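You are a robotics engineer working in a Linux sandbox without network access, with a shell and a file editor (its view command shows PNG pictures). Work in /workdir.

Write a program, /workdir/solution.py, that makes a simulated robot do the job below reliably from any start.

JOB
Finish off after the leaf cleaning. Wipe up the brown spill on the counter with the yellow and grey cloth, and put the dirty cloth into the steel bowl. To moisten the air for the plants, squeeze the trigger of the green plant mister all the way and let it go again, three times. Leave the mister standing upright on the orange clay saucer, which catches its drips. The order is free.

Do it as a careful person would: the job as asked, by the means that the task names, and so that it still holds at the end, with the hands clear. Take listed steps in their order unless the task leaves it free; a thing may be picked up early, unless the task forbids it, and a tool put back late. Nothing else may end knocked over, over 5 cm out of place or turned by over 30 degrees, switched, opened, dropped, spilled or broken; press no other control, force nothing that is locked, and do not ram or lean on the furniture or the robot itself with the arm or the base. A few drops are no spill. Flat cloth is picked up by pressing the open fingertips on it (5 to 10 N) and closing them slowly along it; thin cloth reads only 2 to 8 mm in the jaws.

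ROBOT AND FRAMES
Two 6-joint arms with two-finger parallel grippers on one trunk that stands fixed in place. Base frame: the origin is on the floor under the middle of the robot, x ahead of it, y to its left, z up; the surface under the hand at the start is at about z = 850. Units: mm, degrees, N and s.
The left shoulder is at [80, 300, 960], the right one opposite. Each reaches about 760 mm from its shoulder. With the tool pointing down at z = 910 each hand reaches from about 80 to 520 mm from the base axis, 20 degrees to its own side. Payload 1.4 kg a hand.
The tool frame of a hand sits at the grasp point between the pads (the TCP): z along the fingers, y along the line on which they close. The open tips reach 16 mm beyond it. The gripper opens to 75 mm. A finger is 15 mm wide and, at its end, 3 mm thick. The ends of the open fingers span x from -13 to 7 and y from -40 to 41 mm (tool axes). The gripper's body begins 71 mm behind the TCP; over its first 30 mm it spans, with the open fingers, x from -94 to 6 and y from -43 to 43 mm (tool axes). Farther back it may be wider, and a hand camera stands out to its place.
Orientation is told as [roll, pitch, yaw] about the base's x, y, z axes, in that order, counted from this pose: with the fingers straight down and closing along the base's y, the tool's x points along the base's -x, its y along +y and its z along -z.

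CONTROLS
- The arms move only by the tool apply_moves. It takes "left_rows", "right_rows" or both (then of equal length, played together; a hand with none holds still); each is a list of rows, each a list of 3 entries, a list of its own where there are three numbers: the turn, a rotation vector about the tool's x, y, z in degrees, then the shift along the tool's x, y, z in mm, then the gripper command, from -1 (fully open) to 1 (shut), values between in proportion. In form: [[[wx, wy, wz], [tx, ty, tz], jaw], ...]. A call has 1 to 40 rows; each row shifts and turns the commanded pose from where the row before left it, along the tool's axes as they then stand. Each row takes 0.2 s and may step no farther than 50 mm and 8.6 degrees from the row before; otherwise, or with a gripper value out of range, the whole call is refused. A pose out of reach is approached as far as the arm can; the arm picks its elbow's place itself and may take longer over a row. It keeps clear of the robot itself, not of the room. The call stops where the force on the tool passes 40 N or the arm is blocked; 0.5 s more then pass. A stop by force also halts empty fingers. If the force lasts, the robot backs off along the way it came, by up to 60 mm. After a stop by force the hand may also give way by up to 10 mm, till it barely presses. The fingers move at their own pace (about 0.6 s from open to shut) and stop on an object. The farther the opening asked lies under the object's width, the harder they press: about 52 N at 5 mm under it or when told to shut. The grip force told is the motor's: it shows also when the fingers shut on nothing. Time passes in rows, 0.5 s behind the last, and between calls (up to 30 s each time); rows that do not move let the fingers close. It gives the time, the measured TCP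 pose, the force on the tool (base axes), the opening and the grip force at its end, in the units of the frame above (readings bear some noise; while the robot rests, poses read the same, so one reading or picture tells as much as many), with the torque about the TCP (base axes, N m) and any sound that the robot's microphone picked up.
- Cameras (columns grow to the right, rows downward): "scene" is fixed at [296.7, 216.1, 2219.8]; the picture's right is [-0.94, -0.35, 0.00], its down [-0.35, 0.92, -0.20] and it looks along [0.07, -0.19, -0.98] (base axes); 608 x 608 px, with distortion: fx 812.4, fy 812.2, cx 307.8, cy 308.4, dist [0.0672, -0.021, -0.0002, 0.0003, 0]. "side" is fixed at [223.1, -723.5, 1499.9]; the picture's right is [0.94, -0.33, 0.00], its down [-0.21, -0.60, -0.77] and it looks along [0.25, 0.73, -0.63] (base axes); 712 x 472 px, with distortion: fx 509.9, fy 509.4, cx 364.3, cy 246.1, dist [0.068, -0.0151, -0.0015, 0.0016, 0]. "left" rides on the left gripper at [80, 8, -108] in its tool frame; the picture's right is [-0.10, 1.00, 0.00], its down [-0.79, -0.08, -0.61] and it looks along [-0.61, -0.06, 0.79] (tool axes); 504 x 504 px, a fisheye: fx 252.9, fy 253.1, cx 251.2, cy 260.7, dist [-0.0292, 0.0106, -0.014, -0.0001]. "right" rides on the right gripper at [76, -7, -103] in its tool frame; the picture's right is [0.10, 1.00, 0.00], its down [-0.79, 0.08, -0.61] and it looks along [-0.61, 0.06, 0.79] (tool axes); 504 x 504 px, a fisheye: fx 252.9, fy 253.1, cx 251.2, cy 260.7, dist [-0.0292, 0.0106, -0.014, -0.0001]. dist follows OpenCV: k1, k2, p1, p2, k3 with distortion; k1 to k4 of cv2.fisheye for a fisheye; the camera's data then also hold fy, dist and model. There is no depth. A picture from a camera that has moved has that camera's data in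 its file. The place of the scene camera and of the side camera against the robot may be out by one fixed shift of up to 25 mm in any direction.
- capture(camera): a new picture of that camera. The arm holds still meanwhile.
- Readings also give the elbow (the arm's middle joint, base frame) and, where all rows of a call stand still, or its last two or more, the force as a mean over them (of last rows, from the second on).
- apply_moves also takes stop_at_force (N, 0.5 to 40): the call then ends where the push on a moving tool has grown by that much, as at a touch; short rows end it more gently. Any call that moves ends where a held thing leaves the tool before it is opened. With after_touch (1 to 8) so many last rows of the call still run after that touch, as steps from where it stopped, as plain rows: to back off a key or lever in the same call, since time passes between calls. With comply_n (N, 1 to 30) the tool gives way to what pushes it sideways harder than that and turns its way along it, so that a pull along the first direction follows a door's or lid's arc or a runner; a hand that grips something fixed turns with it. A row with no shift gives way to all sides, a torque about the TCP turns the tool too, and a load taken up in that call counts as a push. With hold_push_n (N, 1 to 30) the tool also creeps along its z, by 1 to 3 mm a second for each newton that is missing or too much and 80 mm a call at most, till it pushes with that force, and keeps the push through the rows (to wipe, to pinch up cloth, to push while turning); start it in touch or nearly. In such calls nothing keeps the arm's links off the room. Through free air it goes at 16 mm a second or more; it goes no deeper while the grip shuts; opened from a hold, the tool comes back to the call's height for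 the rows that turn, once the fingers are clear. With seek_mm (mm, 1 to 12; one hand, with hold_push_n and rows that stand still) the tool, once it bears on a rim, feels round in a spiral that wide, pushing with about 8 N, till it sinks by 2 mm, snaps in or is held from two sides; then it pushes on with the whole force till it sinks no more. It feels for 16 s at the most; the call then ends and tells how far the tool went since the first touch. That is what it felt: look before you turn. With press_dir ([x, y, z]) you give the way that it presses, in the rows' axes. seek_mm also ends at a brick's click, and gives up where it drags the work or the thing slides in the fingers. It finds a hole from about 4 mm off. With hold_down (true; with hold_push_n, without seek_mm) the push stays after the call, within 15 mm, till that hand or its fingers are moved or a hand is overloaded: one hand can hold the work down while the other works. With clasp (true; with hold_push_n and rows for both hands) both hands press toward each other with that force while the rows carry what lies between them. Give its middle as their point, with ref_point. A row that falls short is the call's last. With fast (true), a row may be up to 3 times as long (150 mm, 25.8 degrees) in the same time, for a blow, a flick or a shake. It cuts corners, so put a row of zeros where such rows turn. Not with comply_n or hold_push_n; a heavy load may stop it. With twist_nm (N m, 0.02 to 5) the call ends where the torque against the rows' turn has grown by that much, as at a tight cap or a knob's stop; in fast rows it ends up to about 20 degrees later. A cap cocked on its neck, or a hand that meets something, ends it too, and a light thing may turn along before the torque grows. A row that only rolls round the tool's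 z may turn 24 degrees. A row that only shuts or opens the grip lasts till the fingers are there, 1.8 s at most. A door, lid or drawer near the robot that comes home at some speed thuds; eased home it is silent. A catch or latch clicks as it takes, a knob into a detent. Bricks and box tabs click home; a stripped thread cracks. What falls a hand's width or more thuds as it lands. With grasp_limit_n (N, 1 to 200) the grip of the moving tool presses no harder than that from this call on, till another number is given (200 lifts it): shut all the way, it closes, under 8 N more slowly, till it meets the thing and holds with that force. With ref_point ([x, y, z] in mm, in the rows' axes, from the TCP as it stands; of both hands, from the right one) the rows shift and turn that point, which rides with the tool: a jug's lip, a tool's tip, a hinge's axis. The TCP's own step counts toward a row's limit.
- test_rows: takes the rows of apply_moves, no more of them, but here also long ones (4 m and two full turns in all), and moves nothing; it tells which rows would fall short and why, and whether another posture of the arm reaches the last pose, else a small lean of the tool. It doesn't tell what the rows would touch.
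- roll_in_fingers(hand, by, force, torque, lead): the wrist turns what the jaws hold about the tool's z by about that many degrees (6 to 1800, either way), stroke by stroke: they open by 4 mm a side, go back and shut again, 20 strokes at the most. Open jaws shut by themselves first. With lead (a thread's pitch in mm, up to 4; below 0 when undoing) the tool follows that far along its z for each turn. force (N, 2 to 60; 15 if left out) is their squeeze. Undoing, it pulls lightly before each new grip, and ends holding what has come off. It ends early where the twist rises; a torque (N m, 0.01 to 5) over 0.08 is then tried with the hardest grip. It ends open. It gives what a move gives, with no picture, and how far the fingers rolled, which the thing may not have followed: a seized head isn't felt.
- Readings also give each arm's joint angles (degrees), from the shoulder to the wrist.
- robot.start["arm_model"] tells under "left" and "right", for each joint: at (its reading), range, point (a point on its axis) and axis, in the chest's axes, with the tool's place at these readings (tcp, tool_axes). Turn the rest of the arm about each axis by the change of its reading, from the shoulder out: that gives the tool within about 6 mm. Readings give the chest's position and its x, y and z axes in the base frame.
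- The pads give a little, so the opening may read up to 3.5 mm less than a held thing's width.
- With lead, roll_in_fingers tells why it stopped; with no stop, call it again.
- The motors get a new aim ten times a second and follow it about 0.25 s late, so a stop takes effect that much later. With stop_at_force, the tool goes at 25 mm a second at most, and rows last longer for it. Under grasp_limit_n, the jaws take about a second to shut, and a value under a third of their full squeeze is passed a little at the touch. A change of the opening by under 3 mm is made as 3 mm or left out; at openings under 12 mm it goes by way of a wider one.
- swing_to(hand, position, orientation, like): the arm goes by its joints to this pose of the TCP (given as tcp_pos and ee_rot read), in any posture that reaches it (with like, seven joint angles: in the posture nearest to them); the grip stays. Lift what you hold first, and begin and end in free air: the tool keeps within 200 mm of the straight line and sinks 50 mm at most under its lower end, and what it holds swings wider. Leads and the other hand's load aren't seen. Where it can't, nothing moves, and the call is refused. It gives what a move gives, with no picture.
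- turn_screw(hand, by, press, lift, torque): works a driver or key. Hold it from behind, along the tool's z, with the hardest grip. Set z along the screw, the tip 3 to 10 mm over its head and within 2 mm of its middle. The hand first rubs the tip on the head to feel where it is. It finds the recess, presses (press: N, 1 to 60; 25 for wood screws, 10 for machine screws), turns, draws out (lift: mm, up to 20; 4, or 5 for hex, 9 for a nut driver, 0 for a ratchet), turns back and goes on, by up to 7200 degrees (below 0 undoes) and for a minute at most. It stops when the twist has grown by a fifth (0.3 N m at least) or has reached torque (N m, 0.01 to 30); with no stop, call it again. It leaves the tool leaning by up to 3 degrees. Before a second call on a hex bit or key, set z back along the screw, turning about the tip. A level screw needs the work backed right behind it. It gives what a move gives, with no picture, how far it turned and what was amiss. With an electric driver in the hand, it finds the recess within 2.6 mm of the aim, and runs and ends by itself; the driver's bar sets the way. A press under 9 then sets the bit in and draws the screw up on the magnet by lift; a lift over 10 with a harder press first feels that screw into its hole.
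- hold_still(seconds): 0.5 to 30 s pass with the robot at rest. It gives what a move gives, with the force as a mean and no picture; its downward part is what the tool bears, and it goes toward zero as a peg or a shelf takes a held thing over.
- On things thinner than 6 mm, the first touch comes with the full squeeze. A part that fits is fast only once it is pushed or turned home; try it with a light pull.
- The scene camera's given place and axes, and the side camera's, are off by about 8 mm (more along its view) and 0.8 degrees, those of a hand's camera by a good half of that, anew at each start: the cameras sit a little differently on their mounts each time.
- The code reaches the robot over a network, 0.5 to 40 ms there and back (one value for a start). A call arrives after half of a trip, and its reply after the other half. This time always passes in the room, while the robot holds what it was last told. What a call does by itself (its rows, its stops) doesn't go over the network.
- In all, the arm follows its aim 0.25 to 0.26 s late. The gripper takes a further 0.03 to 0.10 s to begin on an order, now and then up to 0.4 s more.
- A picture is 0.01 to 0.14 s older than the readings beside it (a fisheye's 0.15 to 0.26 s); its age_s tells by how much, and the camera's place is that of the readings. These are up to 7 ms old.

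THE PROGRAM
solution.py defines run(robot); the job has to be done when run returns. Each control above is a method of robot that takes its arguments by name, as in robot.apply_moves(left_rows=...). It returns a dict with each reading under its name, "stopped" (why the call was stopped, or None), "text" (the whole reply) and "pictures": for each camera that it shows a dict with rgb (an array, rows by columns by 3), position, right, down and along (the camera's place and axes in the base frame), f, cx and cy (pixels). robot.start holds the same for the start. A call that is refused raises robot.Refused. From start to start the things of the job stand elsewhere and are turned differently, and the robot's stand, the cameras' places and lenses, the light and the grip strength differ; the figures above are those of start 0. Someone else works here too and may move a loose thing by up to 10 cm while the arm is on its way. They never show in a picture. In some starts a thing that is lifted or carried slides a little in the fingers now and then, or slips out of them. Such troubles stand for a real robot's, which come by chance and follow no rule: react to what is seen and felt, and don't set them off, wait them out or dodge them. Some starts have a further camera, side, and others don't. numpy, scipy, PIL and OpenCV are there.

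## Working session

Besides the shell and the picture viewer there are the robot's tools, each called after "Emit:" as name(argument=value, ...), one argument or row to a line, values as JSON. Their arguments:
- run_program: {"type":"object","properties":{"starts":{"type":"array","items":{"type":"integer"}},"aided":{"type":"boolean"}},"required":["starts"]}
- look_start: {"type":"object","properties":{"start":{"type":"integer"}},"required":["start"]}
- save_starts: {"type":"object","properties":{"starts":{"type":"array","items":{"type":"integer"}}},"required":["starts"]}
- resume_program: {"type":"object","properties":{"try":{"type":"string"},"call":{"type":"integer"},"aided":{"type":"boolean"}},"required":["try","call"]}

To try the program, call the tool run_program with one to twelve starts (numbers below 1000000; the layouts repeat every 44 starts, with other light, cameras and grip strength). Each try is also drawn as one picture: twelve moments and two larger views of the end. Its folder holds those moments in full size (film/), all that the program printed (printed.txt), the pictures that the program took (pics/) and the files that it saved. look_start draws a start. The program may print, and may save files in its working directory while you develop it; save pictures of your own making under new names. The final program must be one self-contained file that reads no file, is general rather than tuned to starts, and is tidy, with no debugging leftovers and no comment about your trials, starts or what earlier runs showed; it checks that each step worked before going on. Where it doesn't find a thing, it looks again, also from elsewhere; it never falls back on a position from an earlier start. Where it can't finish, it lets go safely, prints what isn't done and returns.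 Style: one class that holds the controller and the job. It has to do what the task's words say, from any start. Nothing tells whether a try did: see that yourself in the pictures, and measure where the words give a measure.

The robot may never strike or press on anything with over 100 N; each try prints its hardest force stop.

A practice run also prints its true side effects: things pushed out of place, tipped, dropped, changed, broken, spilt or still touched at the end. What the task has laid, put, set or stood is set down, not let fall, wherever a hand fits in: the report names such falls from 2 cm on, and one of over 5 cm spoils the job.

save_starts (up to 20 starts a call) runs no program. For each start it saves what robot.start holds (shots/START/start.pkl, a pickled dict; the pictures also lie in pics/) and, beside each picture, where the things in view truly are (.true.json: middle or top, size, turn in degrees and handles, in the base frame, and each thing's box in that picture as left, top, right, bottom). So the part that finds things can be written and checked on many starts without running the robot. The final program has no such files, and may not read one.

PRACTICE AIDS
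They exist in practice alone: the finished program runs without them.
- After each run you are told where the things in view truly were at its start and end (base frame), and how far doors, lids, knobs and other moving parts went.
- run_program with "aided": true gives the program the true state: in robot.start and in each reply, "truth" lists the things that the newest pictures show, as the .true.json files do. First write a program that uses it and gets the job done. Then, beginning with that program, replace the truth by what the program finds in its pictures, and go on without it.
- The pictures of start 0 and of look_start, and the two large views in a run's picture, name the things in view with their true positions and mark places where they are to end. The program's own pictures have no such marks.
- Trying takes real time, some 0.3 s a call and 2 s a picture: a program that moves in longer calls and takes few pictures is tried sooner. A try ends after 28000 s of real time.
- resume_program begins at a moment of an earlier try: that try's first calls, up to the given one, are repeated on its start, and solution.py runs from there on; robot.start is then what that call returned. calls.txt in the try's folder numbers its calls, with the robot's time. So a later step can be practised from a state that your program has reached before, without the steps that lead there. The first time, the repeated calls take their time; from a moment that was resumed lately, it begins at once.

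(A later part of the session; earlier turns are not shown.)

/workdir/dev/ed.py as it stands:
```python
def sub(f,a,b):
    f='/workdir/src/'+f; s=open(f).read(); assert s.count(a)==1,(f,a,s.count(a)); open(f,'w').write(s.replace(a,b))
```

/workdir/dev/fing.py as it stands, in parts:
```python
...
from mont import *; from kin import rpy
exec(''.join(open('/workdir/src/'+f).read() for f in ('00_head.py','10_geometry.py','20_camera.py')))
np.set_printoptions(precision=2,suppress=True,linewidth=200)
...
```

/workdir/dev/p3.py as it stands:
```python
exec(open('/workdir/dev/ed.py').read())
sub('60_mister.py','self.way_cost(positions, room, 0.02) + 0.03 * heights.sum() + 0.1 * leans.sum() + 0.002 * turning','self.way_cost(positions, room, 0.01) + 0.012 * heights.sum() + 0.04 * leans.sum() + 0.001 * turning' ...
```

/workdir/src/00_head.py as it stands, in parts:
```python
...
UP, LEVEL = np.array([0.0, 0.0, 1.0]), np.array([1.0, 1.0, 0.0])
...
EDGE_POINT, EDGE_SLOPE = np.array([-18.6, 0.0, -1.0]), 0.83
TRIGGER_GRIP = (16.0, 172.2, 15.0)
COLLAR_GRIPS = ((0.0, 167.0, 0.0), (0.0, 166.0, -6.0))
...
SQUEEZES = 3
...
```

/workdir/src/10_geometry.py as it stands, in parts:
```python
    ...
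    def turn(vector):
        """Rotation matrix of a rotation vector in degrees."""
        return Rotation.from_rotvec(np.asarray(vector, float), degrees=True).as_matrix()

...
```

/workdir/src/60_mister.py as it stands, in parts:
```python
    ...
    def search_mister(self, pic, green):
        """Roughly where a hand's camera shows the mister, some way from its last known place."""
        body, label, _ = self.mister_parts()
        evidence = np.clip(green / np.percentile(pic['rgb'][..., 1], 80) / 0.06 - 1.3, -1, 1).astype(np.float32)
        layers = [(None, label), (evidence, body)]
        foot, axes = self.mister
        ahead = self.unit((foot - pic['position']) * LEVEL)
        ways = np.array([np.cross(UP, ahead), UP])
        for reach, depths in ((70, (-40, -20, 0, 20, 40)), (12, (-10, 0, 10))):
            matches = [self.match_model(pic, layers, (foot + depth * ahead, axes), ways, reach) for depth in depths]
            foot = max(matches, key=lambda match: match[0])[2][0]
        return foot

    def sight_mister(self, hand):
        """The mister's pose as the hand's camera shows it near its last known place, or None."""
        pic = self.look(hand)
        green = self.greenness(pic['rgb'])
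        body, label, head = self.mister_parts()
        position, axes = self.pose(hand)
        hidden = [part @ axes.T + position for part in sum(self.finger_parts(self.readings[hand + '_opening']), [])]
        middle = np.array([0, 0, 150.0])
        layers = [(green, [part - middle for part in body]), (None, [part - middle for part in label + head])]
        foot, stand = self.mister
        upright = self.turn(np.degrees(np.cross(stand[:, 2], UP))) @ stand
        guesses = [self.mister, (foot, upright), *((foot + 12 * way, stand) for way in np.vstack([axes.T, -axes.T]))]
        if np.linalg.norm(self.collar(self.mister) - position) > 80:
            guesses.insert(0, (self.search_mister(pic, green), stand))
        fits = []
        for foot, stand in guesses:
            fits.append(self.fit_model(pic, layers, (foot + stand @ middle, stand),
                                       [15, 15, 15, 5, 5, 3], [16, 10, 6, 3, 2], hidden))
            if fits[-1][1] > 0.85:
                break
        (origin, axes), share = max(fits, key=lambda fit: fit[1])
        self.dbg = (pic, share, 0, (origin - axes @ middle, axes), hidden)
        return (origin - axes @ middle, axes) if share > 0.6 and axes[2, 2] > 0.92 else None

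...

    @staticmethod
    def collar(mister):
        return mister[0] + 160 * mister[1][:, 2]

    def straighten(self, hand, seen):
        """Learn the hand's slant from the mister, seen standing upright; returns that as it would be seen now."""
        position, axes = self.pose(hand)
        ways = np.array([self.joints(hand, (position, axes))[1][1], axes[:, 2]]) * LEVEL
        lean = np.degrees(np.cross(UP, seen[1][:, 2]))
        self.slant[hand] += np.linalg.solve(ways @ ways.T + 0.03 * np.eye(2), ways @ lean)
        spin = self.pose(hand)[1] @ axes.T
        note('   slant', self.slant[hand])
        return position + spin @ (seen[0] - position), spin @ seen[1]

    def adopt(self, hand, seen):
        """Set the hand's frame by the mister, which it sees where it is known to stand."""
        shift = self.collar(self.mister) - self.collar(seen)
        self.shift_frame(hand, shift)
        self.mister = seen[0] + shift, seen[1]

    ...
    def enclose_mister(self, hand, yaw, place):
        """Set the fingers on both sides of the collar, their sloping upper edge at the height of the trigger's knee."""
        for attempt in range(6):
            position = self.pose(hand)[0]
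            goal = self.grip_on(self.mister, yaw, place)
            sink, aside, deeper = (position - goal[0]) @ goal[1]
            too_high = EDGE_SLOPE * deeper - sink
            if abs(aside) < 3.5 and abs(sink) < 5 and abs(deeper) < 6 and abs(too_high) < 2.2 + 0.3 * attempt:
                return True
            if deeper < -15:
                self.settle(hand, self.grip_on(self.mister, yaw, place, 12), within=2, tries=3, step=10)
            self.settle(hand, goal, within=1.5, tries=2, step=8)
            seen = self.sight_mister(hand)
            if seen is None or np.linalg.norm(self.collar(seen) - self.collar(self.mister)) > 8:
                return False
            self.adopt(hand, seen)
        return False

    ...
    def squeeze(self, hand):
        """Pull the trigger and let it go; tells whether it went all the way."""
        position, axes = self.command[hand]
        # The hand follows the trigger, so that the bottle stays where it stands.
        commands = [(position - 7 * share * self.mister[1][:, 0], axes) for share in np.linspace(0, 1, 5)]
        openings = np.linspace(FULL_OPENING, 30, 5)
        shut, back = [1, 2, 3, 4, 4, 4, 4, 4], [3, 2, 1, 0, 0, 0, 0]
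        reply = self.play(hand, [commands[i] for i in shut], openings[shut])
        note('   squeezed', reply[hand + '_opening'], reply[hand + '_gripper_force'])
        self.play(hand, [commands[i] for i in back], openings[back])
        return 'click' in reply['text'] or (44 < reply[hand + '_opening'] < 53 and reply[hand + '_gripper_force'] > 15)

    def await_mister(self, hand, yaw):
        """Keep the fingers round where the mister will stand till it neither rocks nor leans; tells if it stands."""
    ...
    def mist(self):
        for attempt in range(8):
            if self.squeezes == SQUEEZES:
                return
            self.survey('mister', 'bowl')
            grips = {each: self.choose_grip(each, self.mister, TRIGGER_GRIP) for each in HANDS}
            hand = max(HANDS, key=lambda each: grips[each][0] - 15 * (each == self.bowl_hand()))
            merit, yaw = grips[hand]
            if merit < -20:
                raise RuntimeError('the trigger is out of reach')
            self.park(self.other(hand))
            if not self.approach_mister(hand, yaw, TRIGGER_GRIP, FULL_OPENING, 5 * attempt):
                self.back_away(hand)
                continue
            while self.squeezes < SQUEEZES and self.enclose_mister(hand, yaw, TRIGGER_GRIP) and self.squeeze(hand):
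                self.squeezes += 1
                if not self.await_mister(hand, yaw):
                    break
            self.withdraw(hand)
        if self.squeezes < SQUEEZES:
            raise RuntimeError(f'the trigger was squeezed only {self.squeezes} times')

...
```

Emit:
run_program(
  starts=[1014,46],
  aided=true,
)

```text
start 1014: the program ran to its end; ended at 79 s after 97 calls; force stops 0; side effects: mister trigger was pressed out of turn; mister/cap is still touched; picture: runs/046_start1014/film.png
truly, at the start (base frame, mm): microfibre cloth middle [457.0, 140.0, 856.0], its own corners [[582.0, 62.0, 853.0], [598.0, 129.0, 858.0], [346.0, 79.0, 859.0], [323.0, 67.0, 854.0]], 57% lying open; steel mixing bowl middle [431.0, -269.0, 912.0], turned 7.0 degrees; trigger of the mister middle [660.0, 29.0, 1030.0], turned to -0.0 degrees (shut 0.0, open 20.0); plant mister middle [660.0, -10.0, 931.0], turned -90.0 degrees; plant saucer middle [810.0, -165.0, 864.0], turned 155.0 degrees; mid-height leaf at the front of the middle plant middle [543.0, 401.0, 1011.0], turned to 0.0 degrees (shut 0.0, open 55.0); low leaf at the front right of the left plant middle [380.0, 559.0, 952.0], turned to 0.5 degrees (shut 0.0, open 55.0); dark leaf of the left plant middle [501.0, 513.0, 1040.0], turned to 0.8 degrees (shut 0.0, open 55.0); largest low leaf at the front of the middle plant middle [560.0, 436.0, 988.0], turned to 0.0 degrees (shut 0.0, open 55.0); wilted leaf middle [608.0, 370.0, 975.0], turned -90.0 degrees; mid-height leaf at the front right of the left pla middle [439.0, 581.0, 1027.0], turned to 0.0 degrees (shut 0.0, open 55.0); high leaf at the front of the middle plant middle [569.0, 471.0, 1029.0], turned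 to 0.1 degrees (shut 0.0, open 55.0); stalk of the mid-height leaf at the front of the m middle [595.0, 429.0, 1003.0], turned to 0.1 degrees (shut 0.0, open -45.0); second largest low leaf at the front of the middle middle [578.0, 463.0, 982.0], turned to -0.0 degrees (shut 0.0, open 55.0); mid-height leaf at the front right of the middle p middle [624.0, 360.0, 1004.0], turned to 0.3 degrees (shut 0.0, open 55.0); stalk of the largest low leaf at the front of the  middle [602.0, 438.0, 979.0], turned to 0.0 degrees (shut 0.0, open -45.0)
truly, at the end (base frame, mm): microfibre cloth middle [457.0, 140.0, 856.0], its own corners [[582.0, 62.0, 853.0], [598.0, 129.0, 858.0], [346.0, 79.0, 859.0], [323.0, 67.0, 854.0]], 57% lying open; steel mixing bowl middle [431.0, -269.0, 912.0], turned 7.0 degrees; trigger of the mister middle [543.0, -11.0, 1029.0], turned to -0.0 degrees (shut 0.0, open 20.0); plant mister middle [575.0, -52.0, 935.0], turned -41.0 degrees; plant saucer middle [810.0, -165.0, 864.0], turned 155.0 degrees; spray head of the mister middle [567.0, -40.0, 969.0], turned -41.0 degrees; low leaf at the front right of the back plant middle [720.0, 158.0, 923.0], turned to 0.0 degrees (shut 0.0, open 55.0); long leaf of the back plant middle [630.0, 230.0, 1054.0], turned to 0.4 degrees (shut 0.0, open 55.0); mid-height leaf at the front right of the back pla middle [762.0, 171.0, 1027.0], turned to 0.1 degrees (shut 0.0, open 55.0); stalk of the low leaf at the front right of the ba middle [758.0, 180.0, 977.0], turned to -0.0 degrees (shut 0.0, open -45.0); stalk of the long leaf of the back plant middle [722.0, 237.0, 1033.0], turned to 0.1 degrees (shut 0.0, open -45.0); smaller high leaf at the right of the back plant middle [800.0, 153.0, 1112.0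], turned to 0.1 degrees (shut 0.0, open 55.0); stalk of the mid-height leaf at the front right of middle [786.0, 206.0, 1002.0], turned to 0.0 degrees (shut 0.0, open -45.0); larger high leaf at the right of the back plant middle [826.0, 155.0, 1074.0], turned to 0.0 degrees (shut 0.0, open 55.0); larger mid-height leaf at the right of the back pl middle [856.0, 114.0, 1005.0], turned to 0.5 degrees (shut 0.0, open 55.0); stalk of the low leaf at the front of the back pla middle [751.0, 255.0, 987.0], turned to -0.0 degrees (shut 0.0, open -45.0)
truly, parts that move: trigger of the mister turns from 0 (shut) to 20 (open) degrees: -0 at the start, -0 to 20 on the way, -0 at the end; mid-height leaf at the front of the middle plant turns from 0 (shut) to 55 (open) degrees: 0 at the start, 0 to 0 on the way, 0 at the end; low leaf at the front right of the left plant turns from 0 (shut) to 55 (open) degrees: 0.5 at the start, 0.5 to 0.5 on the way, 0.5 at the end; dark leaf of the left plant turns from 0 (shut) to 55 (open) degrees: 0.8 at the start, 0.8 to 0.8 on the way, 0.8 at the end; largest low leaf at the front of the middle plant turns from 0 (shut) to 55 (open) degrees: 0 at the start, 0 to 0 on the way, 0 at the end; mid-height leaf at the front right of the left pla turns from 0 (shut) to 55 (open) degrees: 0 at the start, 0 to 0 on the way, 0 at the end; high leaf at the front of the middle plant turns from 0 (shut) to 55 (open) degrees: 0.1 at the start, 0.1 to 0.1 on the way, 0.1 at the end; stalk of the mid-height leaf at the front of the m turns from 0 (shut) to -45 (open) degrees: 0.1 at the start, 0.1 to 0.1 on the way, 0.1 at the end
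175 edge [ 16.2   0.6 174.6] dz -1.0 open 51.4 True moved [3. 1. 0.] -1.0 tilt 0 looks 1 True
177 edge [ 15.4  -0.3 175.1] dz 1.2 open 51.8 True moved [ 0. -1.  0.] 5.0 tilt 0 looks 1 True
not enclosed 179
not enclosed 181
not enclosed 183
not enclosed 168
not enclosed 167
true [575.0, -52.0, 935.0] yaw -41.0 tilt 9 trig -0.0

start 46: the program ran to its end; ended at 84 s after 89 calls; force stops 0; side effects: none; picture: runs/046_start46/film.png
truly, at the start (base frame, mm): microfibre cloth middle [457.0, 140.0, 856.0], its own corners [[582.0, 62.0, 853.0], [598.0, 129.0, 858.0], [346.0, 79.0, 859.0], [323.0, 67.0, 854.0]], 57% lying open; steel mixing bowl middle [431.0, -269.0, 912.0], turned 7.0 degrees; trigger of the mister middle [660.0, 29.0, 1030.0], turned to -0.0 degrees (shut 0.0, open 20.0); plant mister middle [660.0, -10.0, 931.0], turned -90.0 degrees; plant saucer middle [810.0, -165.0, 864.0], turned 155.0 degrees; mid-height leaf at the front of the middle plant middle [543.0, 401.0, 1011.0], turned to 0.0 degrees (shut 0.0, open 55.0); low leaf at the front right of the left plant middle [380.0, 559.0, 952.0], turned to 0.5 degrees (shut 0.0, open 55.0); dark leaf of the left plant middle [501.0, 513.0, 1040.0], turned to 0.8 degrees (shut 0.0, open 55.0); largest low leaf at the front of the middle plant middle [560.0, 436.0, 988.0], turned to 0.0 degrees (shut 0.0, open 55.0); wilted leaf middle [608.0, 370.0, 975.0], turned -90.0 degrees; mid-height leaf at the front right of the left pla middle [439.0, 581.0, 1027.0], turned to 0.0 degrees (shut 0.0, open 55.0); high leaf at the front of the middle plant middle [569.0, 471.0, 1029.0], turned to 0.1 degrees (shut 0.0, open 55.0); stalk of the mid-height leaf at the front of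 the m middle [595.0, 429.0, 1003.0], turned to 0.1 degrees (shut 0.0, open -45.0); second largest low leaf at the front of the middle middle [578.0, 463.0, 982.0], turned to -0.0 degrees (shut 0.0, open 55.0); mid-height leaf at the front right of the middle p middle [624.0, 360.0, 1004.0], turned to 0.3 degrees (shut 0.0, open 55.0); stalk of the largest low leaf at the front of the  middle [602.0, 438.0, 979.0], turned to 0.0 degrees (shut 0.0, open -45.0)
truly, at the end (base frame, mm): microfibre cloth middle [457.0, 140.0, 856.0], its own corners [[582.0, 62.0, 853.0], [598.0, 129.0, 858.0], [346.0, 79.0, 859.0], [323.0, 67.0, 854.0]], 57% lying open; steel mixing bowl middle [431.0, -269.0, 912.0], turned 7.0 degrees; trigger of the mister middle [623.0, -57.0, 1030.0], turned to -0.0 degrees (shut 0.0, open 20.0); plant mister middle [647.0, -88.0, 931.0], turned -51.0 degrees; plant saucer middle [810.0, -165.0, 864.0], turned 155.0 degrees; spray head of the mister middle [642.0, -81.0, 966.0], turned -51.0 degrees; long leaf of the back plant middle [630.0, 230.0, 1054.0], turned to 0.4 degrees (shut 0.0, open 55.0); smaller high leaf at the right of the back plant middle [800.0, 153.0, 1112.0], turned to 0.1 degrees (shut 0.0, open 55.0); mid-height leaf at the front right of the back pla middle [762.0, 171.0, 1027.0], turned to 0.1 degrees (shut 0.0, open 55.0); larger high leaf at the right of the back plant middle [826.0, 155.0, 1074.0], turned to 0.0 degrees (shut 0.0, open 55.0); low leaf at the front right of the back plant middle [720.0, 158.0, 923.0], turned to 0.0 degrees (shut 0.0, open 55.0); stalk of the low leaf at the front right of the ba middle [758.0, 180.0, 977.0], turned to -0.0 degrees (shut 0.0, open -45.0); stalk of the long leaf of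 the back plant middle [722.0, 237.0, 1033.0], turned to 0.1 degrees (shut 0.0, open -45.0); larger mid-height leaf at the right of the back pl middle [856.0, 114.0, 1005.0], turned to 0.5 degrees (shut 0.0, open 55.0); smaller high leaf at the front of the back plant middle [744.0, 262.0, 1122.0], turned to 0.3 degrees (shut 0.0, open 55.0); stalk of the smaller high leaf at the right of the middle [806.0, 207.0, 1052.0], turned to 0.3 degrees (shut 0.0, open 45.0)
truly, parts that move: trigger of the mister turns from 0 (shut) to 20 (open) degrees: -0 at the start, -0 to 20 on the way, -0 at the end; mid-height leaf at the front of the middle plant turns from 0 (shut) to 55 (open) degrees: 0 at the start, 0 to 0 on the way, 0 at the end; low leaf at the front right of the left plant turns from 0 (shut) to 55 (open) degrees: 0.5 at the start, 0.5 to 0.5 on the way, 0.5 at the end; dark leaf of the left plant turns from 0 (shut) to 55 (open) degrees: 0.8 at the start, 0.8 to 0.8 on the way, 0.8 at the end; largest low leaf at the front of the middle plant turns from 0 (shut) to 55 (open) degrees: 0 at the start, 0 to 0 on the way, 0 at the end; mid-height leaf at the front right of the left pla turns from 0 (shut) to 55 (open) degrees: 0 at the start, 0 to 0 on the way, 0 at the end; high leaf at the front of the middle plant turns from 0 (shut) to 55 (open) degrees: 0.1 at the start, 0.1 to 0.1 on the way, 0.1 at the end; stalk of the mid-height leaf at the front of the m turns from 0 (shut) to -45 (open) degrees: 0.1 at the start, 0.1 to 0.1 on the way, 0.1 at the end
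175 edge [ 15.    1.4 174. ] dz 0.0 open 51.5 True moved [1. 2. 0.] 2.0 tilt 0 looks 1 True
177 edge [ 17.8  -0.5 174.5] dz 1.5 open 51.7 True moved [-2. -5.  0.] 11.0 tilt 0 looks 1 True
179 edge [ 16.7  -0.8 177.5] dz -0.6 open 52.1 True moved [-2. -5.  0.] 7.0 tilt 0 looks 1 True
not enclosed 181
not enclosed 183
168 edge [ 15.7  -0.3 168.6] dz 1.7 open 51.1 True moved [-2. -5.  0.] 7.0 tilt 10 looks 1 True
not enclosed 167
true [647.0, -88.0, 931.0] yaw -51.0 tilt 0 trig -0.0
```

```bash
cd /workdir && python - <<'EOF'
import glob,re,numpy as np
np.set_printoptions(precision=1,suppress=True,linewidth=200)
def vec(l,k): return np.array([float(x) for x in re.search(k+r' \[([^\]]*)\]',l).group(1).replace(',',' ').split()])
R=[]
for f in sorted(glob.glob('/workdir/runs/0[2-9]*/notes.txt')):
    if not 27<=int(f.split('/')[-2][:3])<=43: continue
    state=0
    for l in open(f).read().split('\n'):
        if 'approach_mister' in l: state='True' in l
        if 'grip_mister' in l or 'way out' in l: state=0
        if state and ' fit ' in l and 'tilt 0' in l:
            from scipy.spatial.transform import Rotation as Ro
            t=np.degrees(np.arccos(Ro.from_rotvec(vec(l,'rot'),degrees=True).as_matrix()[2,2])); R.append((t,f.split('/')[-2],l[:90]))
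R.sort(); print(len(R),np.percentile([r[0] for r in R],[50,90,99,100]))
for r in R[-4:]: print(r)
EOF
```

```text
507 [0.4 0.8 1.4 1.7]
(np.float64(1.455680277211945), '031_start125', '#72 fit 15 r 0.98 foot [653.5   5.4 850.6] rot [-0.4  1.4  4.3] edge [ -0.1   1.7 165.5] o')
(np.float64(1.6625465064663694), '028_start108', '#93 fit 17 r 0.98 foot [ 762.5 -253.4  856.1] rot [ 0.8 -1.5 41.8] edge [ -0.1  -3.7 166.8')
(np.float64(1.6940599382609491), '031_start129', '#102 fit 18 r 0.97 foot [ 807.9 -175.8  853.7] rot [ 1.5  0.8 16.6] edge [  2.   28.5 172.')
(np.float64(1.7053465315777072), '031_start125', '#102 fit 19 r 0.96 foot [ 766.1 -246.9  857.6] rot [ 0.7 -1.6 43.2] edge [  0.4   6.  165.')
```

```bash
cd /workdir && cat > /tmp/ed4.py <<'EOF'
exec(open('/workdir/dev/ed.py').read())
sub('60_mister.py','''            foot, axes = self.mister
            righting = np.degrees(np.cross(seen[1][:, 2], axes[:, 2]))
            if np.linalg.norm(righting) < 2.5:
                self.mister = seen
                return True
            self.mister = np.r_[seen[0][:2], foot[2]], self.turn(righting) @ seen[1]
''','''            if np.linalg.norm(self.lean(seen)) < 2.5:
                self.mister = seen
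                return True
            self.mister = np.r_[seen[0][:2], self.mister[0][2]], self.turn(-self.lean(seen)) @ seen[1]
''')
sub('60_mister.py','''    def straighten(self, hand, seen):
''','''    @staticmethod
    def lean(mister):
        """The turn by which the mister is out of upright, as a rotation vector in degrees."""
        return np.degrees(np.cross(UP, mister[1][:, 2]))

    def straighten(self, hand, seen):
''')
sub('60_mister.py','''        lean = np.degrees(np.cross(UP, seen[1][:, 2]))
        self.slant[hand] += np.linalg.solve(ways @ ways.T + 0.03 * np.eye(2), ways @ lean)
''','''        self.slant[hand] += np.linalg.solve(ways @ ways.T + 0.03 * np.eye(2), ways @ self.lean(seen))
''')
sub('60_mister.py',"upright = self.turn(np.degrees(np.cross(stand[:, 2], UP))) @ stand","upright = self.turn(-self.lean(self.mister)) @ stand")
sub('60_mister.py','''        # The hand follows the trigger, so that the bottle stays where it stands.
        commands = [(position - 7 * share * self.mister[1][:, 0], axes) for share in np.linspace(0, 1, 5)]
''','''        # The hand follows the trigger, so that the bottle stays where it stands. It also rises a little,
        # since fingers that sink below the trigger's knee tip the bottle.
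        commands = [(position + share * (2 * UP - 7 * self.mister[1][:, 0]), axes) for share in np.linspace(0, 1, 5)]
''')
sub('60_mister.py','''            while self.squeezes < SQUEEZES and self.enclose_mister(hand, yaw, TRIGGER_GRIP) and self.squeeze(hand):
                self.squeezes += 1
                if not self.await_mister(hand, yaw):
                    break
''','''            while self.squeezes < SQUEEZES:
                squeezed = self.enclose_mister(hand, yaw, TRIGGER_GRIP) and self.squeeze(hand)
                self.squeezes += squeezed
                if not (self.await_mister(hand, yaw) and squeezed):
                    break
''')
sub('60_mister.py','''            if seen is None or np.linalg.norm(self.collar(seen) - self.collar(self.mister)) > 8:
                return False
            self.adopt(hand, seen)
''','''            if (seen is None or np.linalg.norm(self.collar(seen) - self.collar(self.mister)) > 8
                    or np.linalg.norm(self.lean(seen)) > 4):
                return False
            self.adopt(hand, seen)
''')
EOF
python /tmp/ed4.py && sed -i 's/^HEIGHTS=.*/HEIGHTS=[172.2,172.2,166,165,164,165,174,172.2]/' dev/x_sq.py && sh dev/b.sh dev/x_sq.py && echo ok
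```

```text
ok
```

Emit:
run_program(
  starts=[1014,48],
  aided=true,
)

```text
start 1014: the program ran to its end; ended at 115 s after 111 calls; force stops 0; side effects: cloth was laid on the spill, not wiped over it; picture: runs/047_start1014/film.png
truly, at the start (base frame, mm): microfibre cloth middle [457.0, 140.0, 856.0], its own corners [[582.0, 62.0, 853.0], [598.0, 129.0, 858.0], [346.0, 79.0, 859.0], [323.0, 67.0, 854.0]], 57% lying open; steel mixing bowl middle [431.0, -269.0, 912.0], turned 7.0 degrees; trigger of the mister middle [660.0, 29.0, 1030.0], turned to -0.0 degrees (shut 0.0, open 20.0); plant mister middle [660.0, -10.0, 931.0], turned -90.0 degrees; plant saucer middle [810.0, -165.0, 864.0], turned 155.0 degrees; mid-height leaf at the front of the middle plant middle [543.0, 401.0, 1011.0], turned to 0.0 degrees (shut 0.0, open 55.0); low leaf at the front right of the left plant middle [380.0, 559.0, 952.0], turned to 0.5 degrees (shut 0.0, open 55.0); dark leaf of the left plant middle [501.0, 513.0, 1040.0], turned to 0.8 degrees (shut 0.0, open 55.0); largest low leaf at the front of the middle plant middle [560.0, 436.0, 988.0], turned to 0.0 degrees (shut 0.0, open 55.0); wilted leaf middle [608.0, 370.0, 975.0], turned -90.0 degrees; mid-height leaf at the front right of the left pla middle [439.0, 581.0, 1027.0], turned to 0.0 degrees (shut 0.0, open 55.0); high leaf at the front of the middle plant middle [569.0, 471.0, 1029.0], turned to 0.1 degrees (shut 0.0, open 55.0); stalk of the mid-height leaf at the front of the m middle [595.0, 429.0, 1003.0], turned to 0.1 degrees (shut 0.0, open -45.0); second largest low leaf at the front of the middle middle [578.0, 463.0, 982.0], turned to -0.0 degrees (shut 0.0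, open 55.0); mid-height leaf at the front right of the middle p middle [624.0, 360.0, 1004.0], turned to 0.3 degrees (shut 0.0, open 55.0); stalk of the largest low leaf at the front of the  middle [602.0, 438.0, 979.0], turned to 0.0 degrees (shut 0.0, open -45.0)
truly, at the end (base frame, mm): microfibre cloth middle [457.0, 140.0, 856.0], its own corners [[582.0, 62.0, 853.0], [598.0, 129.0, 858.0], [346.0, 79.0, 859.0], [323.0, 67.0, 854.0]], 57% lying open; steel mixing bowl middle [431.0, -269.0, 912.0], turned 7.0 degrees; trigger of the mister middle [630.0, 160.0, 1030.0], turned to -0.0 degrees (shut 0.0, open 20.0); plant mister middle [642.0, 122.0, 931.0], turned -72.0 degrees; plant saucer middle [810.0, -165.0, 864.0], turned 155.0 degrees; spray head of the mister middle [639.0, 131.0, 966.0], turned -72.0 degrees; long leaf of the back plant middle [630.0, 230.0, 1054.0], turned to 0.4 degrees (shut 0.0, open 55.0); stalk of the long leaf of the back plant middle [722.0, 237.0, 1033.0], turned to 0.1 degrees (shut 0.0, open -45.0); smaller high leaf at the front of the back plant middle [744.0, 262.0, 1122.0], turned to 0.3 degrees (shut 0.0, open 55.0); mid-height leaf at the front right of the back pla middle [762.0, 171.0, 1027.0], turned to 0.1 degrees (shut 0.0, open 55.0); smaller high leaf at the right of the back plant middle [800.0, 153.0, 1112.0], turned to 0.1 degrees (shut 0.0, open 55.0); larger mid-height leaf at the front left of the ba middle [672.0, 320.0, 1028.0], turned to 0.1 degrees (shut 0.0, open 55.0); stalk of the low leaf at the front right of the ba middle [758.0, 180.0, 977.0], turned to -0.0 degrees (shut 0.0, open -45.0); stalk of the smaller high leaf at the front of the middle [772.0, 257.0, 1051.0], turned to 0.0 degrees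 (shut 0.0, open 45.0); larger high leaf at the right of the back plant middle [826.0, 155.0, 1074.0], turned to 0.0 degrees (shut 0.0, open 55.0); larger high leaf at the front left of the back pla middle [707.0, 333.0, 1074.0], turned to 0.0 degrees (shut 0.0, open 55.0)
truly, parts that move: trigger of the mister turns from 0 (shut) to 20 (open) degrees: -0 at the start, -0 to 20 on the way, -0 at the end; mid-height leaf at the front of the middle plant turns from 0 (shut) to 55 (open) degrees: 0 at the start, 0 to 0 on the way, 0 at the end; low leaf at the front right of the left plant turns from 0 (shut) to 55 (open) degrees: 0.5 at the start, 0.5 to 0.5 on the way, 0.5 at the end; dark leaf of the left plant turns from 0 (shut) to 55 (open) degrees: 0.8 at the start, 0.8 to 0.8 on the way, 0.8 at the end; largest low leaf at the front of the middle plant turns from 0 (shut) to 55 (open) degrees: 0 at the start, 0 to 0 on the way, 0 at the end; mid-height leaf at the front right of the left pla turns from 0 (shut) to 55 (open) degrees: 0 at the start, 0 to 0 on the way, 0 at the end; high leaf at the front of the middle plant turns from 0 (shut) to 55 (open) degrees: 0.1 at the start, 0.1 to 0.1 on the way, 0.1 at the end; stalk of the mid-height leaf at the front of the m turns from 0 (shut) to -45 (open) degrees: 0.1 at the start, 0.1 to 0.1 on the way, 0.1 at the end
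172.2 edge [ 16.5  -0.4 171.5] dz -1.9 open 50.0 True moved [1. 5. 0.] 0.0 tilt 0 looks 1 True
172.2 edge [ 16.6   2.1 173.3] dz 1.1 open 51.1 True moved [1. 6. 0.] 0.0 tilt 0 looks 1 True
166 edge [ 14.    0.9 165.1] dz -0.4 open 44.8 True moved [-4. 33.  0.] 1.0 tilt 0 looks 2 True
165 edge [ 15.4   0.4 166. ] dz -0.5 open 45.5 True moved [-4. 28.  0.] 0.0 tilt 0 looks 2 True
164 edge [ 16.1   0.7 163.5] dz 0.2 open 44.8 True moved [-4. 32.  0.] 1.0 tilt 0 looks 2 True
165 edge [ 15.3   0.4 166. ] dz -0.9 open 45.1 True moved [-8. 34.  0.] 2.0 tilt 0 looks 2 True
174 edge [ 15.5   0.4 172.9] dz 0.1 open 51.4 True moved [ 1. -2.  0.] 1.0 tilt 0 looks 1 True
172.2 edge [ 15.7  -0.3 171.4] dz -1.0 open 50.4 True moved [-2.  5.  0.] 0.0 tilt 0 looks 1 True
true [642.0, 122.0, 931.0] yaw -72.0 tilt 0 trig -0.0

start 48: the program ran to its end; ended at 51 s after 49 calls; force stops 0; side effects: none; picture: runs/047_start48/film.png
truly, at the start (base frame, mm): microfibre cloth middle [457.0, 190.0, 856.0], its own corners [[582.0, 112.0, 853.0], [598.0, 179.0, 858.0], [346.0, 129.0, 859.0], [323.0, 117.0, 854.0]], 57% lying open; steel mixing bowl middle [418.0, -194.0, 912.0], turned -5.0 degrees; trigger of the mister middle [660.0, 79.0, 1030.0], turned to -0.0 degrees (shut 0.0, open 20.0); plant mister middle [660.0, 40.0, 931.0], turned -90.0 degrees; plant saucer middle [743.0, -140.0, 864.0], turned -28.0 degrees; wilted leaf middle [608.0, 420.0, 975.0], turned -90.0 degrees; mid-height leaf at the front of the middle plant middle [543.0, 451.0, 1011.0], turned to 0.0 degrees (shut 0.0, open 55.0); largest low leaf at the front of the middle plant middle [560.0, 486.0, 988.0], turned to 0.0 degrees (shut 0.0, open 55.0); mid-height leaf at the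 front right of the middle p middle [624.0, 410.0, 1004.0], turned to 0.3 degrees (shut 0.0, open 55.0); long leaf of the back plant middle [630.0, 280.0, 1054.0], turned to 0.4 degrees (shut 0.0, open 55.0); stalk of the mid-height leaf at the front of the m middle [595.0, 479.0, 1003.0], turned to 0.1 degrees (shut 0.0, open -45.0); stalk of the largest low leaf at the front of the  middle [602.0, 488.0, 979.0], turned to 0.0 degrees (shut 0.0, open -45.0); second largest low leaf at the front of the middle middle [578.0, 513.0, 982.0], turned to -0.0 degrees (shut 0.0, open 55.0); smallest low leaf at the front of the middle plant middle [621.0, 470.0, 984.0], turned to 0.0 degrees (shut 0.0, open 55.0); stalk of the mid-height leaf at the front right of middle [635.0, 451.0, 989.0], turned to 0.0 degrees (shut 0.0, open -45.0); stalk of the smallest low leaf at the front of the middle [631.0, 478.0, 973.0], turned to -0.0 degrees (shut 0.0, open 45.0)
truly, at the end (base frame, mm): microfibre cloth middle [457.0, 190.0, 856.0], its own corners [[582.0, 112.0, 853.0], [598.0, 179.0, 858.0], [346.0, 129.0, 859.0], [323.0, 117.0, 854.0]], 57% lying open; steel mixing bowl middle [418.0, -194.0, 912.0], turned -5.0 degrees; trigger of the mister middle [647.0, 112.0, 1030.0], turned to -0.0 degrees (shut 0.0, open 20.0); plant mister middle [654.0, 73.0, 931.0], turned -80.0 degrees; plant saucer middle [743.0, -140.0, 864.0], turned -28.0 degrees; spray head of the mister middle [652.0, 83.0, 966.0], turned -80.0 degrees; long leaf of the back plant middle [630.0, 280.0, 1054.0], turned to 0.4 degrees (shut 0.0, open 55.0); smaller high leaf at the right of the back plant middle [800.0, 203.0, 1112.0], turned to 0.1 degrees (shut 0.0, open 55.0); mid-height leaf at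 the front right of the back pla middle [762.0, 221.0, 1027.0], turned to 0.1 degrees (shut 0.0, open 55.0); larger high leaf at the right of the back plant middle [826.0, 205.0, 1074.0], turned to 0.0 degrees (shut 0.0, open 55.0); stalk of the long leaf of the back plant middle [722.0, 287.0, 1033.0], turned to 0.1 degrees (shut 0.0, open -45.0); stalk of the low leaf at the front right of the ba middle [758.0, 230.0, 977.0], turned to -0.0 degrees (shut 0.0, open -45.0); low leaf at the front right of the back plant middle [720.0, 208.0, 923.0], turned to 0.0 degrees (shut 0.0, open 55.0); smaller high leaf at the front of the back plant middle [744.0, 312.0, 1122.0], turned to 0.3 degrees (shut 0.0, open 55.0); stalk of the smaller high leaf at the right of the middle [806.0, 257.0, 1052.0], turned to 0.3 degrees (shut 0.0, open 45.0); stalk of the mid-height leaf at the front right of middle [786.0, 256.0, 1002.0], turned to 0.0 degrees (shut 0.0, open -45.0)
truly, parts that move: trigger of the mister turns from 0 (shut) to 20 (open) degrees: -0 at the start, -0 to 20 on the way, -0 at the end; mid-height leaf at the front of the middle plant turns from 0 (shut) to 55 (open) degrees: 0 at the start, 0 to 0 on the way, 0 at the end; largest low leaf at the front of the middle plant turns from 0 (shut) to 55 (open) degrees: 0 at the start, 0 to 0 on the way, 0 at the end; mid-height leaf at the front right of the middle p turns from 0 (shut) to 55 (open) degrees: 0.3 at the start, 0.3 to 0.3 on the way, 0.3 at the end; long leaf of the back plant turns from 0 (shut) to 55 (open) degrees: 0.4 at the start, 0.4 to 0.4 on the way, 0.4 at the end; stalk of the mid-height leaf at the front of the m turns from 0 (shut) to -45 (open) degrees: 0.1 at the start, 0.1 to 0.1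 on the way, 0.1 at the end; stalk of the largest low leaf at the front of the  turns from 0 (shut) to -45 (open) degrees: 0 at the start, 0 to 0 on the way, 0 at the end; second largest low leaf at the front of the middle turns from 0 (shut) to 55 (open) degrees: -0 at the start, -0 to -0 on the way, -0 at the end
172.2 edge [ 15.3   0.  170.1] dz -0.6 open 50.7 True moved [0. 2. 0.] 1.0 tilt 0 looks 1 True
172.2 edge [ 19.4  -1.3 173.6] dz -0.4 open 51.5 True moved [0. 2. 0.] 2.0 tilt 0 looks 1 True
166 edge [ 16.2  -0.7 164.5] dz -0.9 open 45.1 True moved [-3. 22.  3.] 1.0 tilt 8 looks 1 False
true [654.0, 73.0, 931.0] yaw -80.0 tilt 0 trig -0.0
```

```bash
cd /workdir && cat > /tmp/ed5.py <<'EOF'
exec(open('/workdir/dev/ed.py').read())
sub('60_mister.py','''        upright = self.turn(-self.lean(self.mister)) @ stand
        guesses = [self.mister, (foot, upright), *((foot + 12 * way, stand) for way in np.vstack([axes.T, -axes.T]))]
''','''        guesses = [self.mister, (foot, self.turn(-self.lean(self.mister)) @ stand)]
        guesses += [(self.collar(self.mister) - 160 * swung[:, 2], swung)
                    for swung in self.turn(np.outer([-9, 9], stand[:, 1])) @ stand]
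        guesses += [(foot + 12 * way, stand) for way in np.vstack([axes.T, -axes.T])]
''')
sub('00_head.py',"TRIGGER_GRIP = (16.0, 172.2, 15.0)","TRIGGER_GRIP = (16.0, 172.6, 15.0)")
sub('60_mister.py',"abs(too_high) < 2.2 + 0.3 * attempt","abs(too_high) < 2 + 0.3 * attempt")
EOF
python /tmp/ed5.py && sed -i 's/^HEIGHTS=.*/HEIGHTS=[172.6,165,165,172.6]/' dev/x_sq.py && sh dev/b.sh dev/x_sq.py && echo ok; grep -n " fit " runs/047_start48/notes.txt | tail -2 | cut -c1-200; grep -n " fit " runs/047_start1014/notes.txt | sed -n 8,14p | cut -c1-200
```

```text
ok
24:#41 fit 8 l 1.00 foot [661.2  60.3 850.1] rot [-0.1 -0.1  4.8] edge [ 12.8  -2.2 168.6] op 74.5 true [659.0, 40.0, 931.0] yaw -82.0 tilt 0 trig -0.0
30:#47 fit 9 l 0.38 foot [654.   58.3 862.2] rot [-4.6  1.9  4.8] edge [  7.2  -2.9 149. ] op 74.8 true [656.0, 62.0, 934.0] yaw -81.0 tilt 8 trig -0.0
21:#41 fit 8 l 1.00 foot [660.8 -29.2 850.4] rot [-0.   0.4  7.7] edge [ 16.6   2.1 173.3] op 74.9 true [661.0, -12.0, 931.0] yaw -81.0 tilt 0 trig -0.0
26:#45 fit 9 l 0.98 foot [662.5 -22.7 851.4] rot [ 0.  -0.2  7.2] edge [  8.6   3.6 167.7] op 74.9 true [662.0, -6.0, 931.0] yaw -81.0 tilt 0 trig -0.0
28:#50 fit 10 l 0.98 foot [663.  -21.4 852. ] rot [-0.1 -0.1  7.4] edge [ 14.    0.9 165.1] op 74.9 true [662.0, -6.0, 931.0] yaw -81.0 tilt 0 trig -0.0
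33:#54 fit 11 l 0.94 foot [658.2  10.2 856.4] rot [9.2 0.3 8.7] edge [  7.9   0.  164.1] op 74.9 true [660.0, 14.0, 935.0] yaw -80.0 tilt 9 trig -0.0
34:#58 fit 12 l 1.00 foot [658.3  11.  850.6] rot [-0.  -0.2  8.1] edge [ 16.7  -0.3 166.1] op 74.9 true [658.0, 27.0, 931.0] yaw -80.0 tilt 0 trig -0.0
40:#64 fit 13 l 0.98 foot [652.4  37.3 853.8] rot [ 6.6  1.6 10.3] edge [  7.2   0.8 159.8] op 74.9 true [656.0, 46.0, 934.0] yaw -80.0 tilt 6 trig -0.0
41:#68 fit 14 l 0.98 foot [654.6  38.5 850.4] rot [-0.   0.   9.3] edge [ 15.5   3.2 163.8] op 74.9 true [654.0, 55.0, 931.0] yaw -80.0 tilt 0 trig -0.0
```

Emit:
run_program(
  starts=[48,1016],
  aided=true,
)

```text
start 48: the program ran to its end; ended at 40 s after 38 calls; force stops 0; side effects: mister trigger was pressed out of turn; picture: runs/048_start48/film.png
truly, at the start (base frame, mm): microfibre cloth middle [457.0, 190.0, 856.0], its own corners [[582.0, 112.0, 853.0], [598.0, 179.0, 858.0], [346.0, 129.0, 859.0], [323.0, 117.0, 854.0]], 57% lying open; steel mixing bowl middle [418.0, -194.0, 912.0], turned -5.0 degrees; trigger of the mister middle [660.0, 79.0, 1030.0], turned to -0.0 degrees (shut 0.0, open 20.0); plant mister middle [660.0, 40.0, 931.0], turned -90.0 degrees; plant saucer middle [743.0, -140.0, 864.0], turned -28.0 degrees; wilted leaf middle [608.0, 420.0, 975.0], turned -90.0 degrees; mid-height leaf at the front of the middle plant middle [543.0, 451.0, 1011.0], turned to 0.0 degrees (shut 0.0, open 55.0); largest low leaf at the front of the middle plant middle [560.0, 486.0, 988.0], turned to 0.0 degrees (shut 0.0, open 55.0); mid-height leaf at the front right of the middle p middle [624.0, 410.0, 1004.0], turned to 0.3 degrees (shut 0.0, open 55.0); long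 leaf of the back plant middle [630.0, 280.0, 1054.0], turned to 0.4 degrees (shut 0.0, open 55.0); stalk of the mid-height leaf at the front of the m middle [595.0, 479.0, 1003.0], turned to 0.1 degrees (shut 0.0, open -45.0); stalk of the largest low leaf at the front of the  middle [602.0, 488.0, 979.0], turned to 0.0 degrees (shut 0.0, open -45.0); second largest low leaf at the front of the middle middle [578.0, 513.0, 982.0], turned to -0.0 degrees (shut 0.0, open 55.0); smallest low leaf at the front of the middle plant middle [621.0, 470.0, 984.0], turned to 0.0 degrees (shut 0.0, open 55.0); stalk of the mid-height leaf at the front right of middle [635.0, 451.0, 989.0], turned to 0.0 degrees (shut 0.0, open -45.0); stalk of the smallest low leaf at the front of the middle [631.0, 478.0, 973.0], turned to -0.0 degrees (shut 0.0, open 45.0)
truly, at the end (base frame, mm): microfibre cloth middle [457.0, 190.0, 856.0], its own corners [[582.0, 112.0, 853.0], [598.0, 179.0, 858.0], [346.0, 129.0, 859.0], [323.0, 117.0, 854.0]], 57% lying open; steel mixing bowl middle [418.0, -194.0, 912.0], turned -5.0 degrees; trigger of the mister middle [654.0, 124.0, 1030.0], turned to -0.0 degrees (shut 0.0, open 20.0); plant mister middle [658.0, 85.0, 931.0], turned -84.0 degrees; plant saucer middle [743.0, -140.0, 864.0], turned -28.0 degrees; spray head of the mister middle [657.0, 94.0, 966.0], turned -84.0 degrees; long leaf of the back plant middle [630.0, 280.0, 1054.0], turned to 0.4 degrees (shut 0.0, open 55.0); smaller high leaf at the right of the back plant middle [800.0, 203.0, 1112.0], turned to 0.1 degrees (shut 0.0, open 55.0); mid-height leaf at the front right of the back pla middle [762.0, 221.0, 1027.0], turned to 0.1 degrees (shut 0.0, open 55.0);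 stalk of the long leaf of the back plant middle [722.0, 287.0, 1033.0], turned to 0.1 degrees (shut 0.0, open -45.0); larger high leaf at the right of the back plant middle [826.0, 205.0, 1074.0], turned to 0.0 degrees (shut 0.0, open 55.0); stalk of the low leaf at the front right of the ba middle [758.0, 230.0, 977.0], turned to -0.0 degrees (shut 0.0, open -45.0); smaller high leaf at the front of the back plant middle [744.0, 312.0, 1122.0], turned to 0.3 degrees (shut 0.0, open 55.0); low leaf at the front right of the back plant middle [720.0, 208.0, 923.0], turned to 0.0 degrees (shut 0.0, open 55.0); stalk of the smaller high leaf at the right of the middle [806.0, 257.0, 1052.0], turned to 0.3 degrees (shut 0.0, open 45.0); stalk of the mid-height leaf at the front right of middle [786.0, 256.0, 1002.0], turned to 0.0 degrees (shut 0.0, open -45.0)
truly, parts that move: trigger of the mister turns from 0 (shut) to 20 (open) degrees: -0 at the start, -0 to 20 on the way, -0 at the end; mid-height leaf at the front of the middle plant turns from 0 (shut) to 55 (open) degrees: 0 at the start, 0 to 0 on the way, 0 at the end; largest low leaf at the front of the middle plant turns from 0 (shut) to 55 (open) degrees: 0 at the start, 0 to 0 on the way, 0 at the end; mid-height leaf at the front right of the middle p turns from 0 (shut) to 55 (open) degrees: 0.3 at the start, 0.3 to 0.3 on the way, 0.3 at the end; long leaf of the back plant turns from 0 (shut) to 55 (open) degrees: 0.4 at the start, 0.4 to 0.4 on the way, 0.4 at the end; stalk of the mid-height leaf at the front of the m turns from 0 (shut) to -45 (open) degrees: 0.1 at the start, 0.1 to 0.1 on the way, 0.1 at the end; stalk of the largest low leaf at the front of the  turns from 0 (shut) to -45 (open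) degrees: 0 at the start, 0 to 0 on the way, 0 at the end; second largest low leaf at the front of the middle turns from 0 (shut) to 55 (open) degrees: -0 at the start, -0 to -0 on the way, -0 at the end
172.6 edge [ 15.3   0.2 172.6] dz -1.9 open 50.7 True moved [0. 5. 0.] 0.0 tilt 0 looks 1 True
165 edge [ 16.2  -0.7 164.4] dz -1.0 open 44.2 True moved [-1. 26.  4.] 2.0 tilt 10 looks 1 False
true [658.0, 85.0, 931.0] yaw -84.0 tilt 0 trig -0.0

start 1016: the program ran to its end; ended at 68 s after 64 calls; force stops 0; side effects: none; picture: runs/048_start1016/film.png
truly, at the start (base frame, mm): microfibre cloth middle [457.0, 190.0, 856.0], its own corners [[582.0, 112.0, 853.0], [598.0, 179.0, 858.0], [346.0, 129.0, 859.0], [323.0, 117.0, 854.0]], 57% lying open; steel mixing bowl middle [418.0, -194.0, 912.0], turned -5.0 degrees; trigger of the mister middle [660.0, 79.0, 1030.0], turned to -0.0 degrees (shut 0.0, open 20.0); plant mister middle [660.0, 40.0, 931.0], turned -90.0 degrees; plant saucer middle [743.0, -140.0, 864.0], turned -28.0 degrees; mid-height leaf at the front of the middle plant middle [543.0, 451.0, 1011.0], turned to 0.0 degrees (shut 0.0, open 55.0); wilted leaf middle [608.0, 420.0, 975.0], turned -90.0 degrees; largest low leaf at the front of the middle plant middle [560.0, 486.0, 988.0], turned to 0.0 degrees (shut 0.0, open 55.0); mid-height leaf at the front right of the middle p middle [624.0, 410.0, 1004.0], turned to 0.3 degrees (shut 0.0, open 55.0); long leaf of the back plant middle [630.0, 280.0, 1054.0], turned to 0.4 degrees (shut 0.0, open 55.0); stalk of the mid-height leaf at the front of the m middle [595.0, 479.0, 1003.0], turned to 0.1 degrees (shut 0.0, open -45.0); stalk of the largest low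 leaf at the front of the  middle [602.0, 488.0, 979.0], turned to 0.0 degrees (shut 0.0, open -45.0); second largest low leaf at the front of the middle middle [578.0, 513.0, 982.0], turned to -0.0 degrees (shut 0.0, open 55.0); smallest low leaf at the front of the middle plant middle [621.0, 470.0, 984.0], turned to 0.0 degrees (shut 0.0, open 55.0); stalk of the mid-height leaf at the front right of middle [635.0, 451.0, 989.0], turned to 0.0 degrees (shut 0.0, open -45.0); stalk of the smallest low leaf at the front of the middle [631.0, 478.0, 973.0], turned to -0.0 degrees (shut 0.0, open 45.0)
truly, at the end (base frame, mm): microfibre cloth middle [457.0, 190.0, 856.0], its own corners [[582.0, 112.0, 853.0], [598.0, 179.0, 858.0], [346.0, 129.0, 859.0], [323.0, 117.0, 854.0]], 57% lying open; steel mixing bowl middle [418.0, -194.0, 912.0], turned -5.0 degrees; trigger of the mister middle [640.0, 111.0, 1030.0], turned to -0.0 degrees (shut 0.0, open 20.0); plant mister middle [658.0, 76.0, 931.0], turned -63.0 degrees; plant saucer middle [743.0, -140.0, 864.0], turned -28.0 degrees; spray head of the mister middle [654.0, 84.0, 966.0], turned -63.0 degrees; long leaf of the back plant middle [630.0, 280.0, 1054.0], turned to 0.4 degrees (shut 0.0, open 55.0); smaller high leaf at the right of the back plant middle [800.0, 203.0, 1112.0], turned to 0.1 degrees (shut 0.0, open 55.0); mid-height leaf at the front right of the back pla middle [762.0, 221.0, 1027.0], turned to 0.1 degrees (shut 0.0, open 55.0); stalk of the long leaf of the back plant middle [722.0, 287.0, 1033.0], turned to 0.1 degrees (shut 0.0, open -45.0); smaller high leaf at the front of the back plant middle [744.0, 312.0, 1122.0], turned to 0.3 degrees (shut 0.0, open 55.0); larger high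 leaf at the right of the back plant middle [826.0, 205.0, 1074.0], turned to 0.0 degrees (shut 0.0, open 55.0); stalk of the low leaf at the front right of the ba middle [758.0, 230.0, 977.0], turned to -0.0 degrees (shut 0.0, open -45.0); low leaf at the front right of the back plant middle [720.0, 208.0, 923.0], turned to 0.0 degrees (shut 0.0, open 55.0); stalk of the smaller high leaf at the right of the middle [806.0, 257.0, 1052.0], turned to 0.3 degrees (shut 0.0, open 45.0); stalk of the mid-height leaf at the front right of middle [786.0, 256.0, 1002.0], turned to 0.0 degrees (shut 0.0, open -45.0)
truly, parts that move: trigger of the mister turns from 0 (shut) to 20 (open) degrees: -0 at the start, -0 to 20 on the way, -0 at the end; mid-height leaf at the front of the middle plant turns from 0 (shut) to 55 (open) degrees: 0 at the start, 0 to 0 on the way, 0 at the end; largest low leaf at the front of the middle plant turns from 0 (shut) to 55 (open) degrees: 0 at the start, 0 to 0 on the way, 0 at the end; mid-height leaf at the front right of the middle p turns from 0 (shut) to 55 (open) degrees: 0.3 at the start, 0.3 to 0.3 on the way, 0.3 at the end; long leaf of the back plant turns from 0 (shut) to 55 (open) degrees: 0.4 at the start, 0.4 to 0.4 on the way, 0.4 at the end; stalk of the mid-height leaf at the front of the m turns from 0 (shut) to -45 (open) degrees: 0.1 at the start, 0.1 to 0.1 on the way, 0.1 at the end; stalk of the largest low leaf at the front of the  turns from 0 (shut) to -45 (open) degrees: 0 at the start, 0 to 0 on the way, 0 at the end; second largest low leaf at the front of the middle turns from 0 (shut) to 55 (open) degrees: -0 at the start, -0 to -0 on the way, -0 at the end
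172.6 edge [ 15.6   0.6 172.4] dz -0.4 open 51.0 True moved [-1.  1.  0.] 5.0 tilt 0 looks 1 True
165 edge [ 16.3  -1.4 164.7] dz 0.1 open 46.1 True moved [-3. 26.  0.] 0.0 tilt 0 looks 2 True
165 edge [ 16.7  -1.1 164.7] dz 0.7 open 46.7 True moved [-5. 26.  0.] 1.0 tilt 0 looks 2 True
172.6 edge [ 17.8  -1.4 173.7] dz 0.8 open 51.9 True moved [  5. -10.   0.] 7.0 tilt 0 looks 1 True
true [658.0, 76.0, 931.0] yaw -63.0 tilt 0 trig -0.0
```

```bash
cd /workdir && grep " fit " runs/048_start48/notes.txt | tail -2 | cut -c1-200; ls runs/048_start48/fit_* | tail -2; python -c "
import cv2,numpy as np,glob
f=sorted(glob.glob('runs/048_start48/fit_*'))[-2:]
cv2.imwrite('dev/m.png',np.hstack([cv2.imread(x) for x in f]))"
```

```text
#32 fit 6 l 0.98 foot [660.1  58.6 851.1] rot [-0.2 -0.4 -2.4] edge [ 16.2  -0.7 164.4] op 74.8 true [660.0, 45.0, 931.0] yaw -90.0 tilt 0 trig -0.0
#36 fit 7 l 0.41 foot [675.4  73.3 851.3] rot [ 0.8 -6.5 -0.9] edge [  6.4  -3.9 160. ] op 75.0 true [659.0, 71.0, 935.0] yaw -88.0 tilt 10 trig -0.0
runs/048_start48/fit_06.png
runs/048_start48/fit_07.png
```

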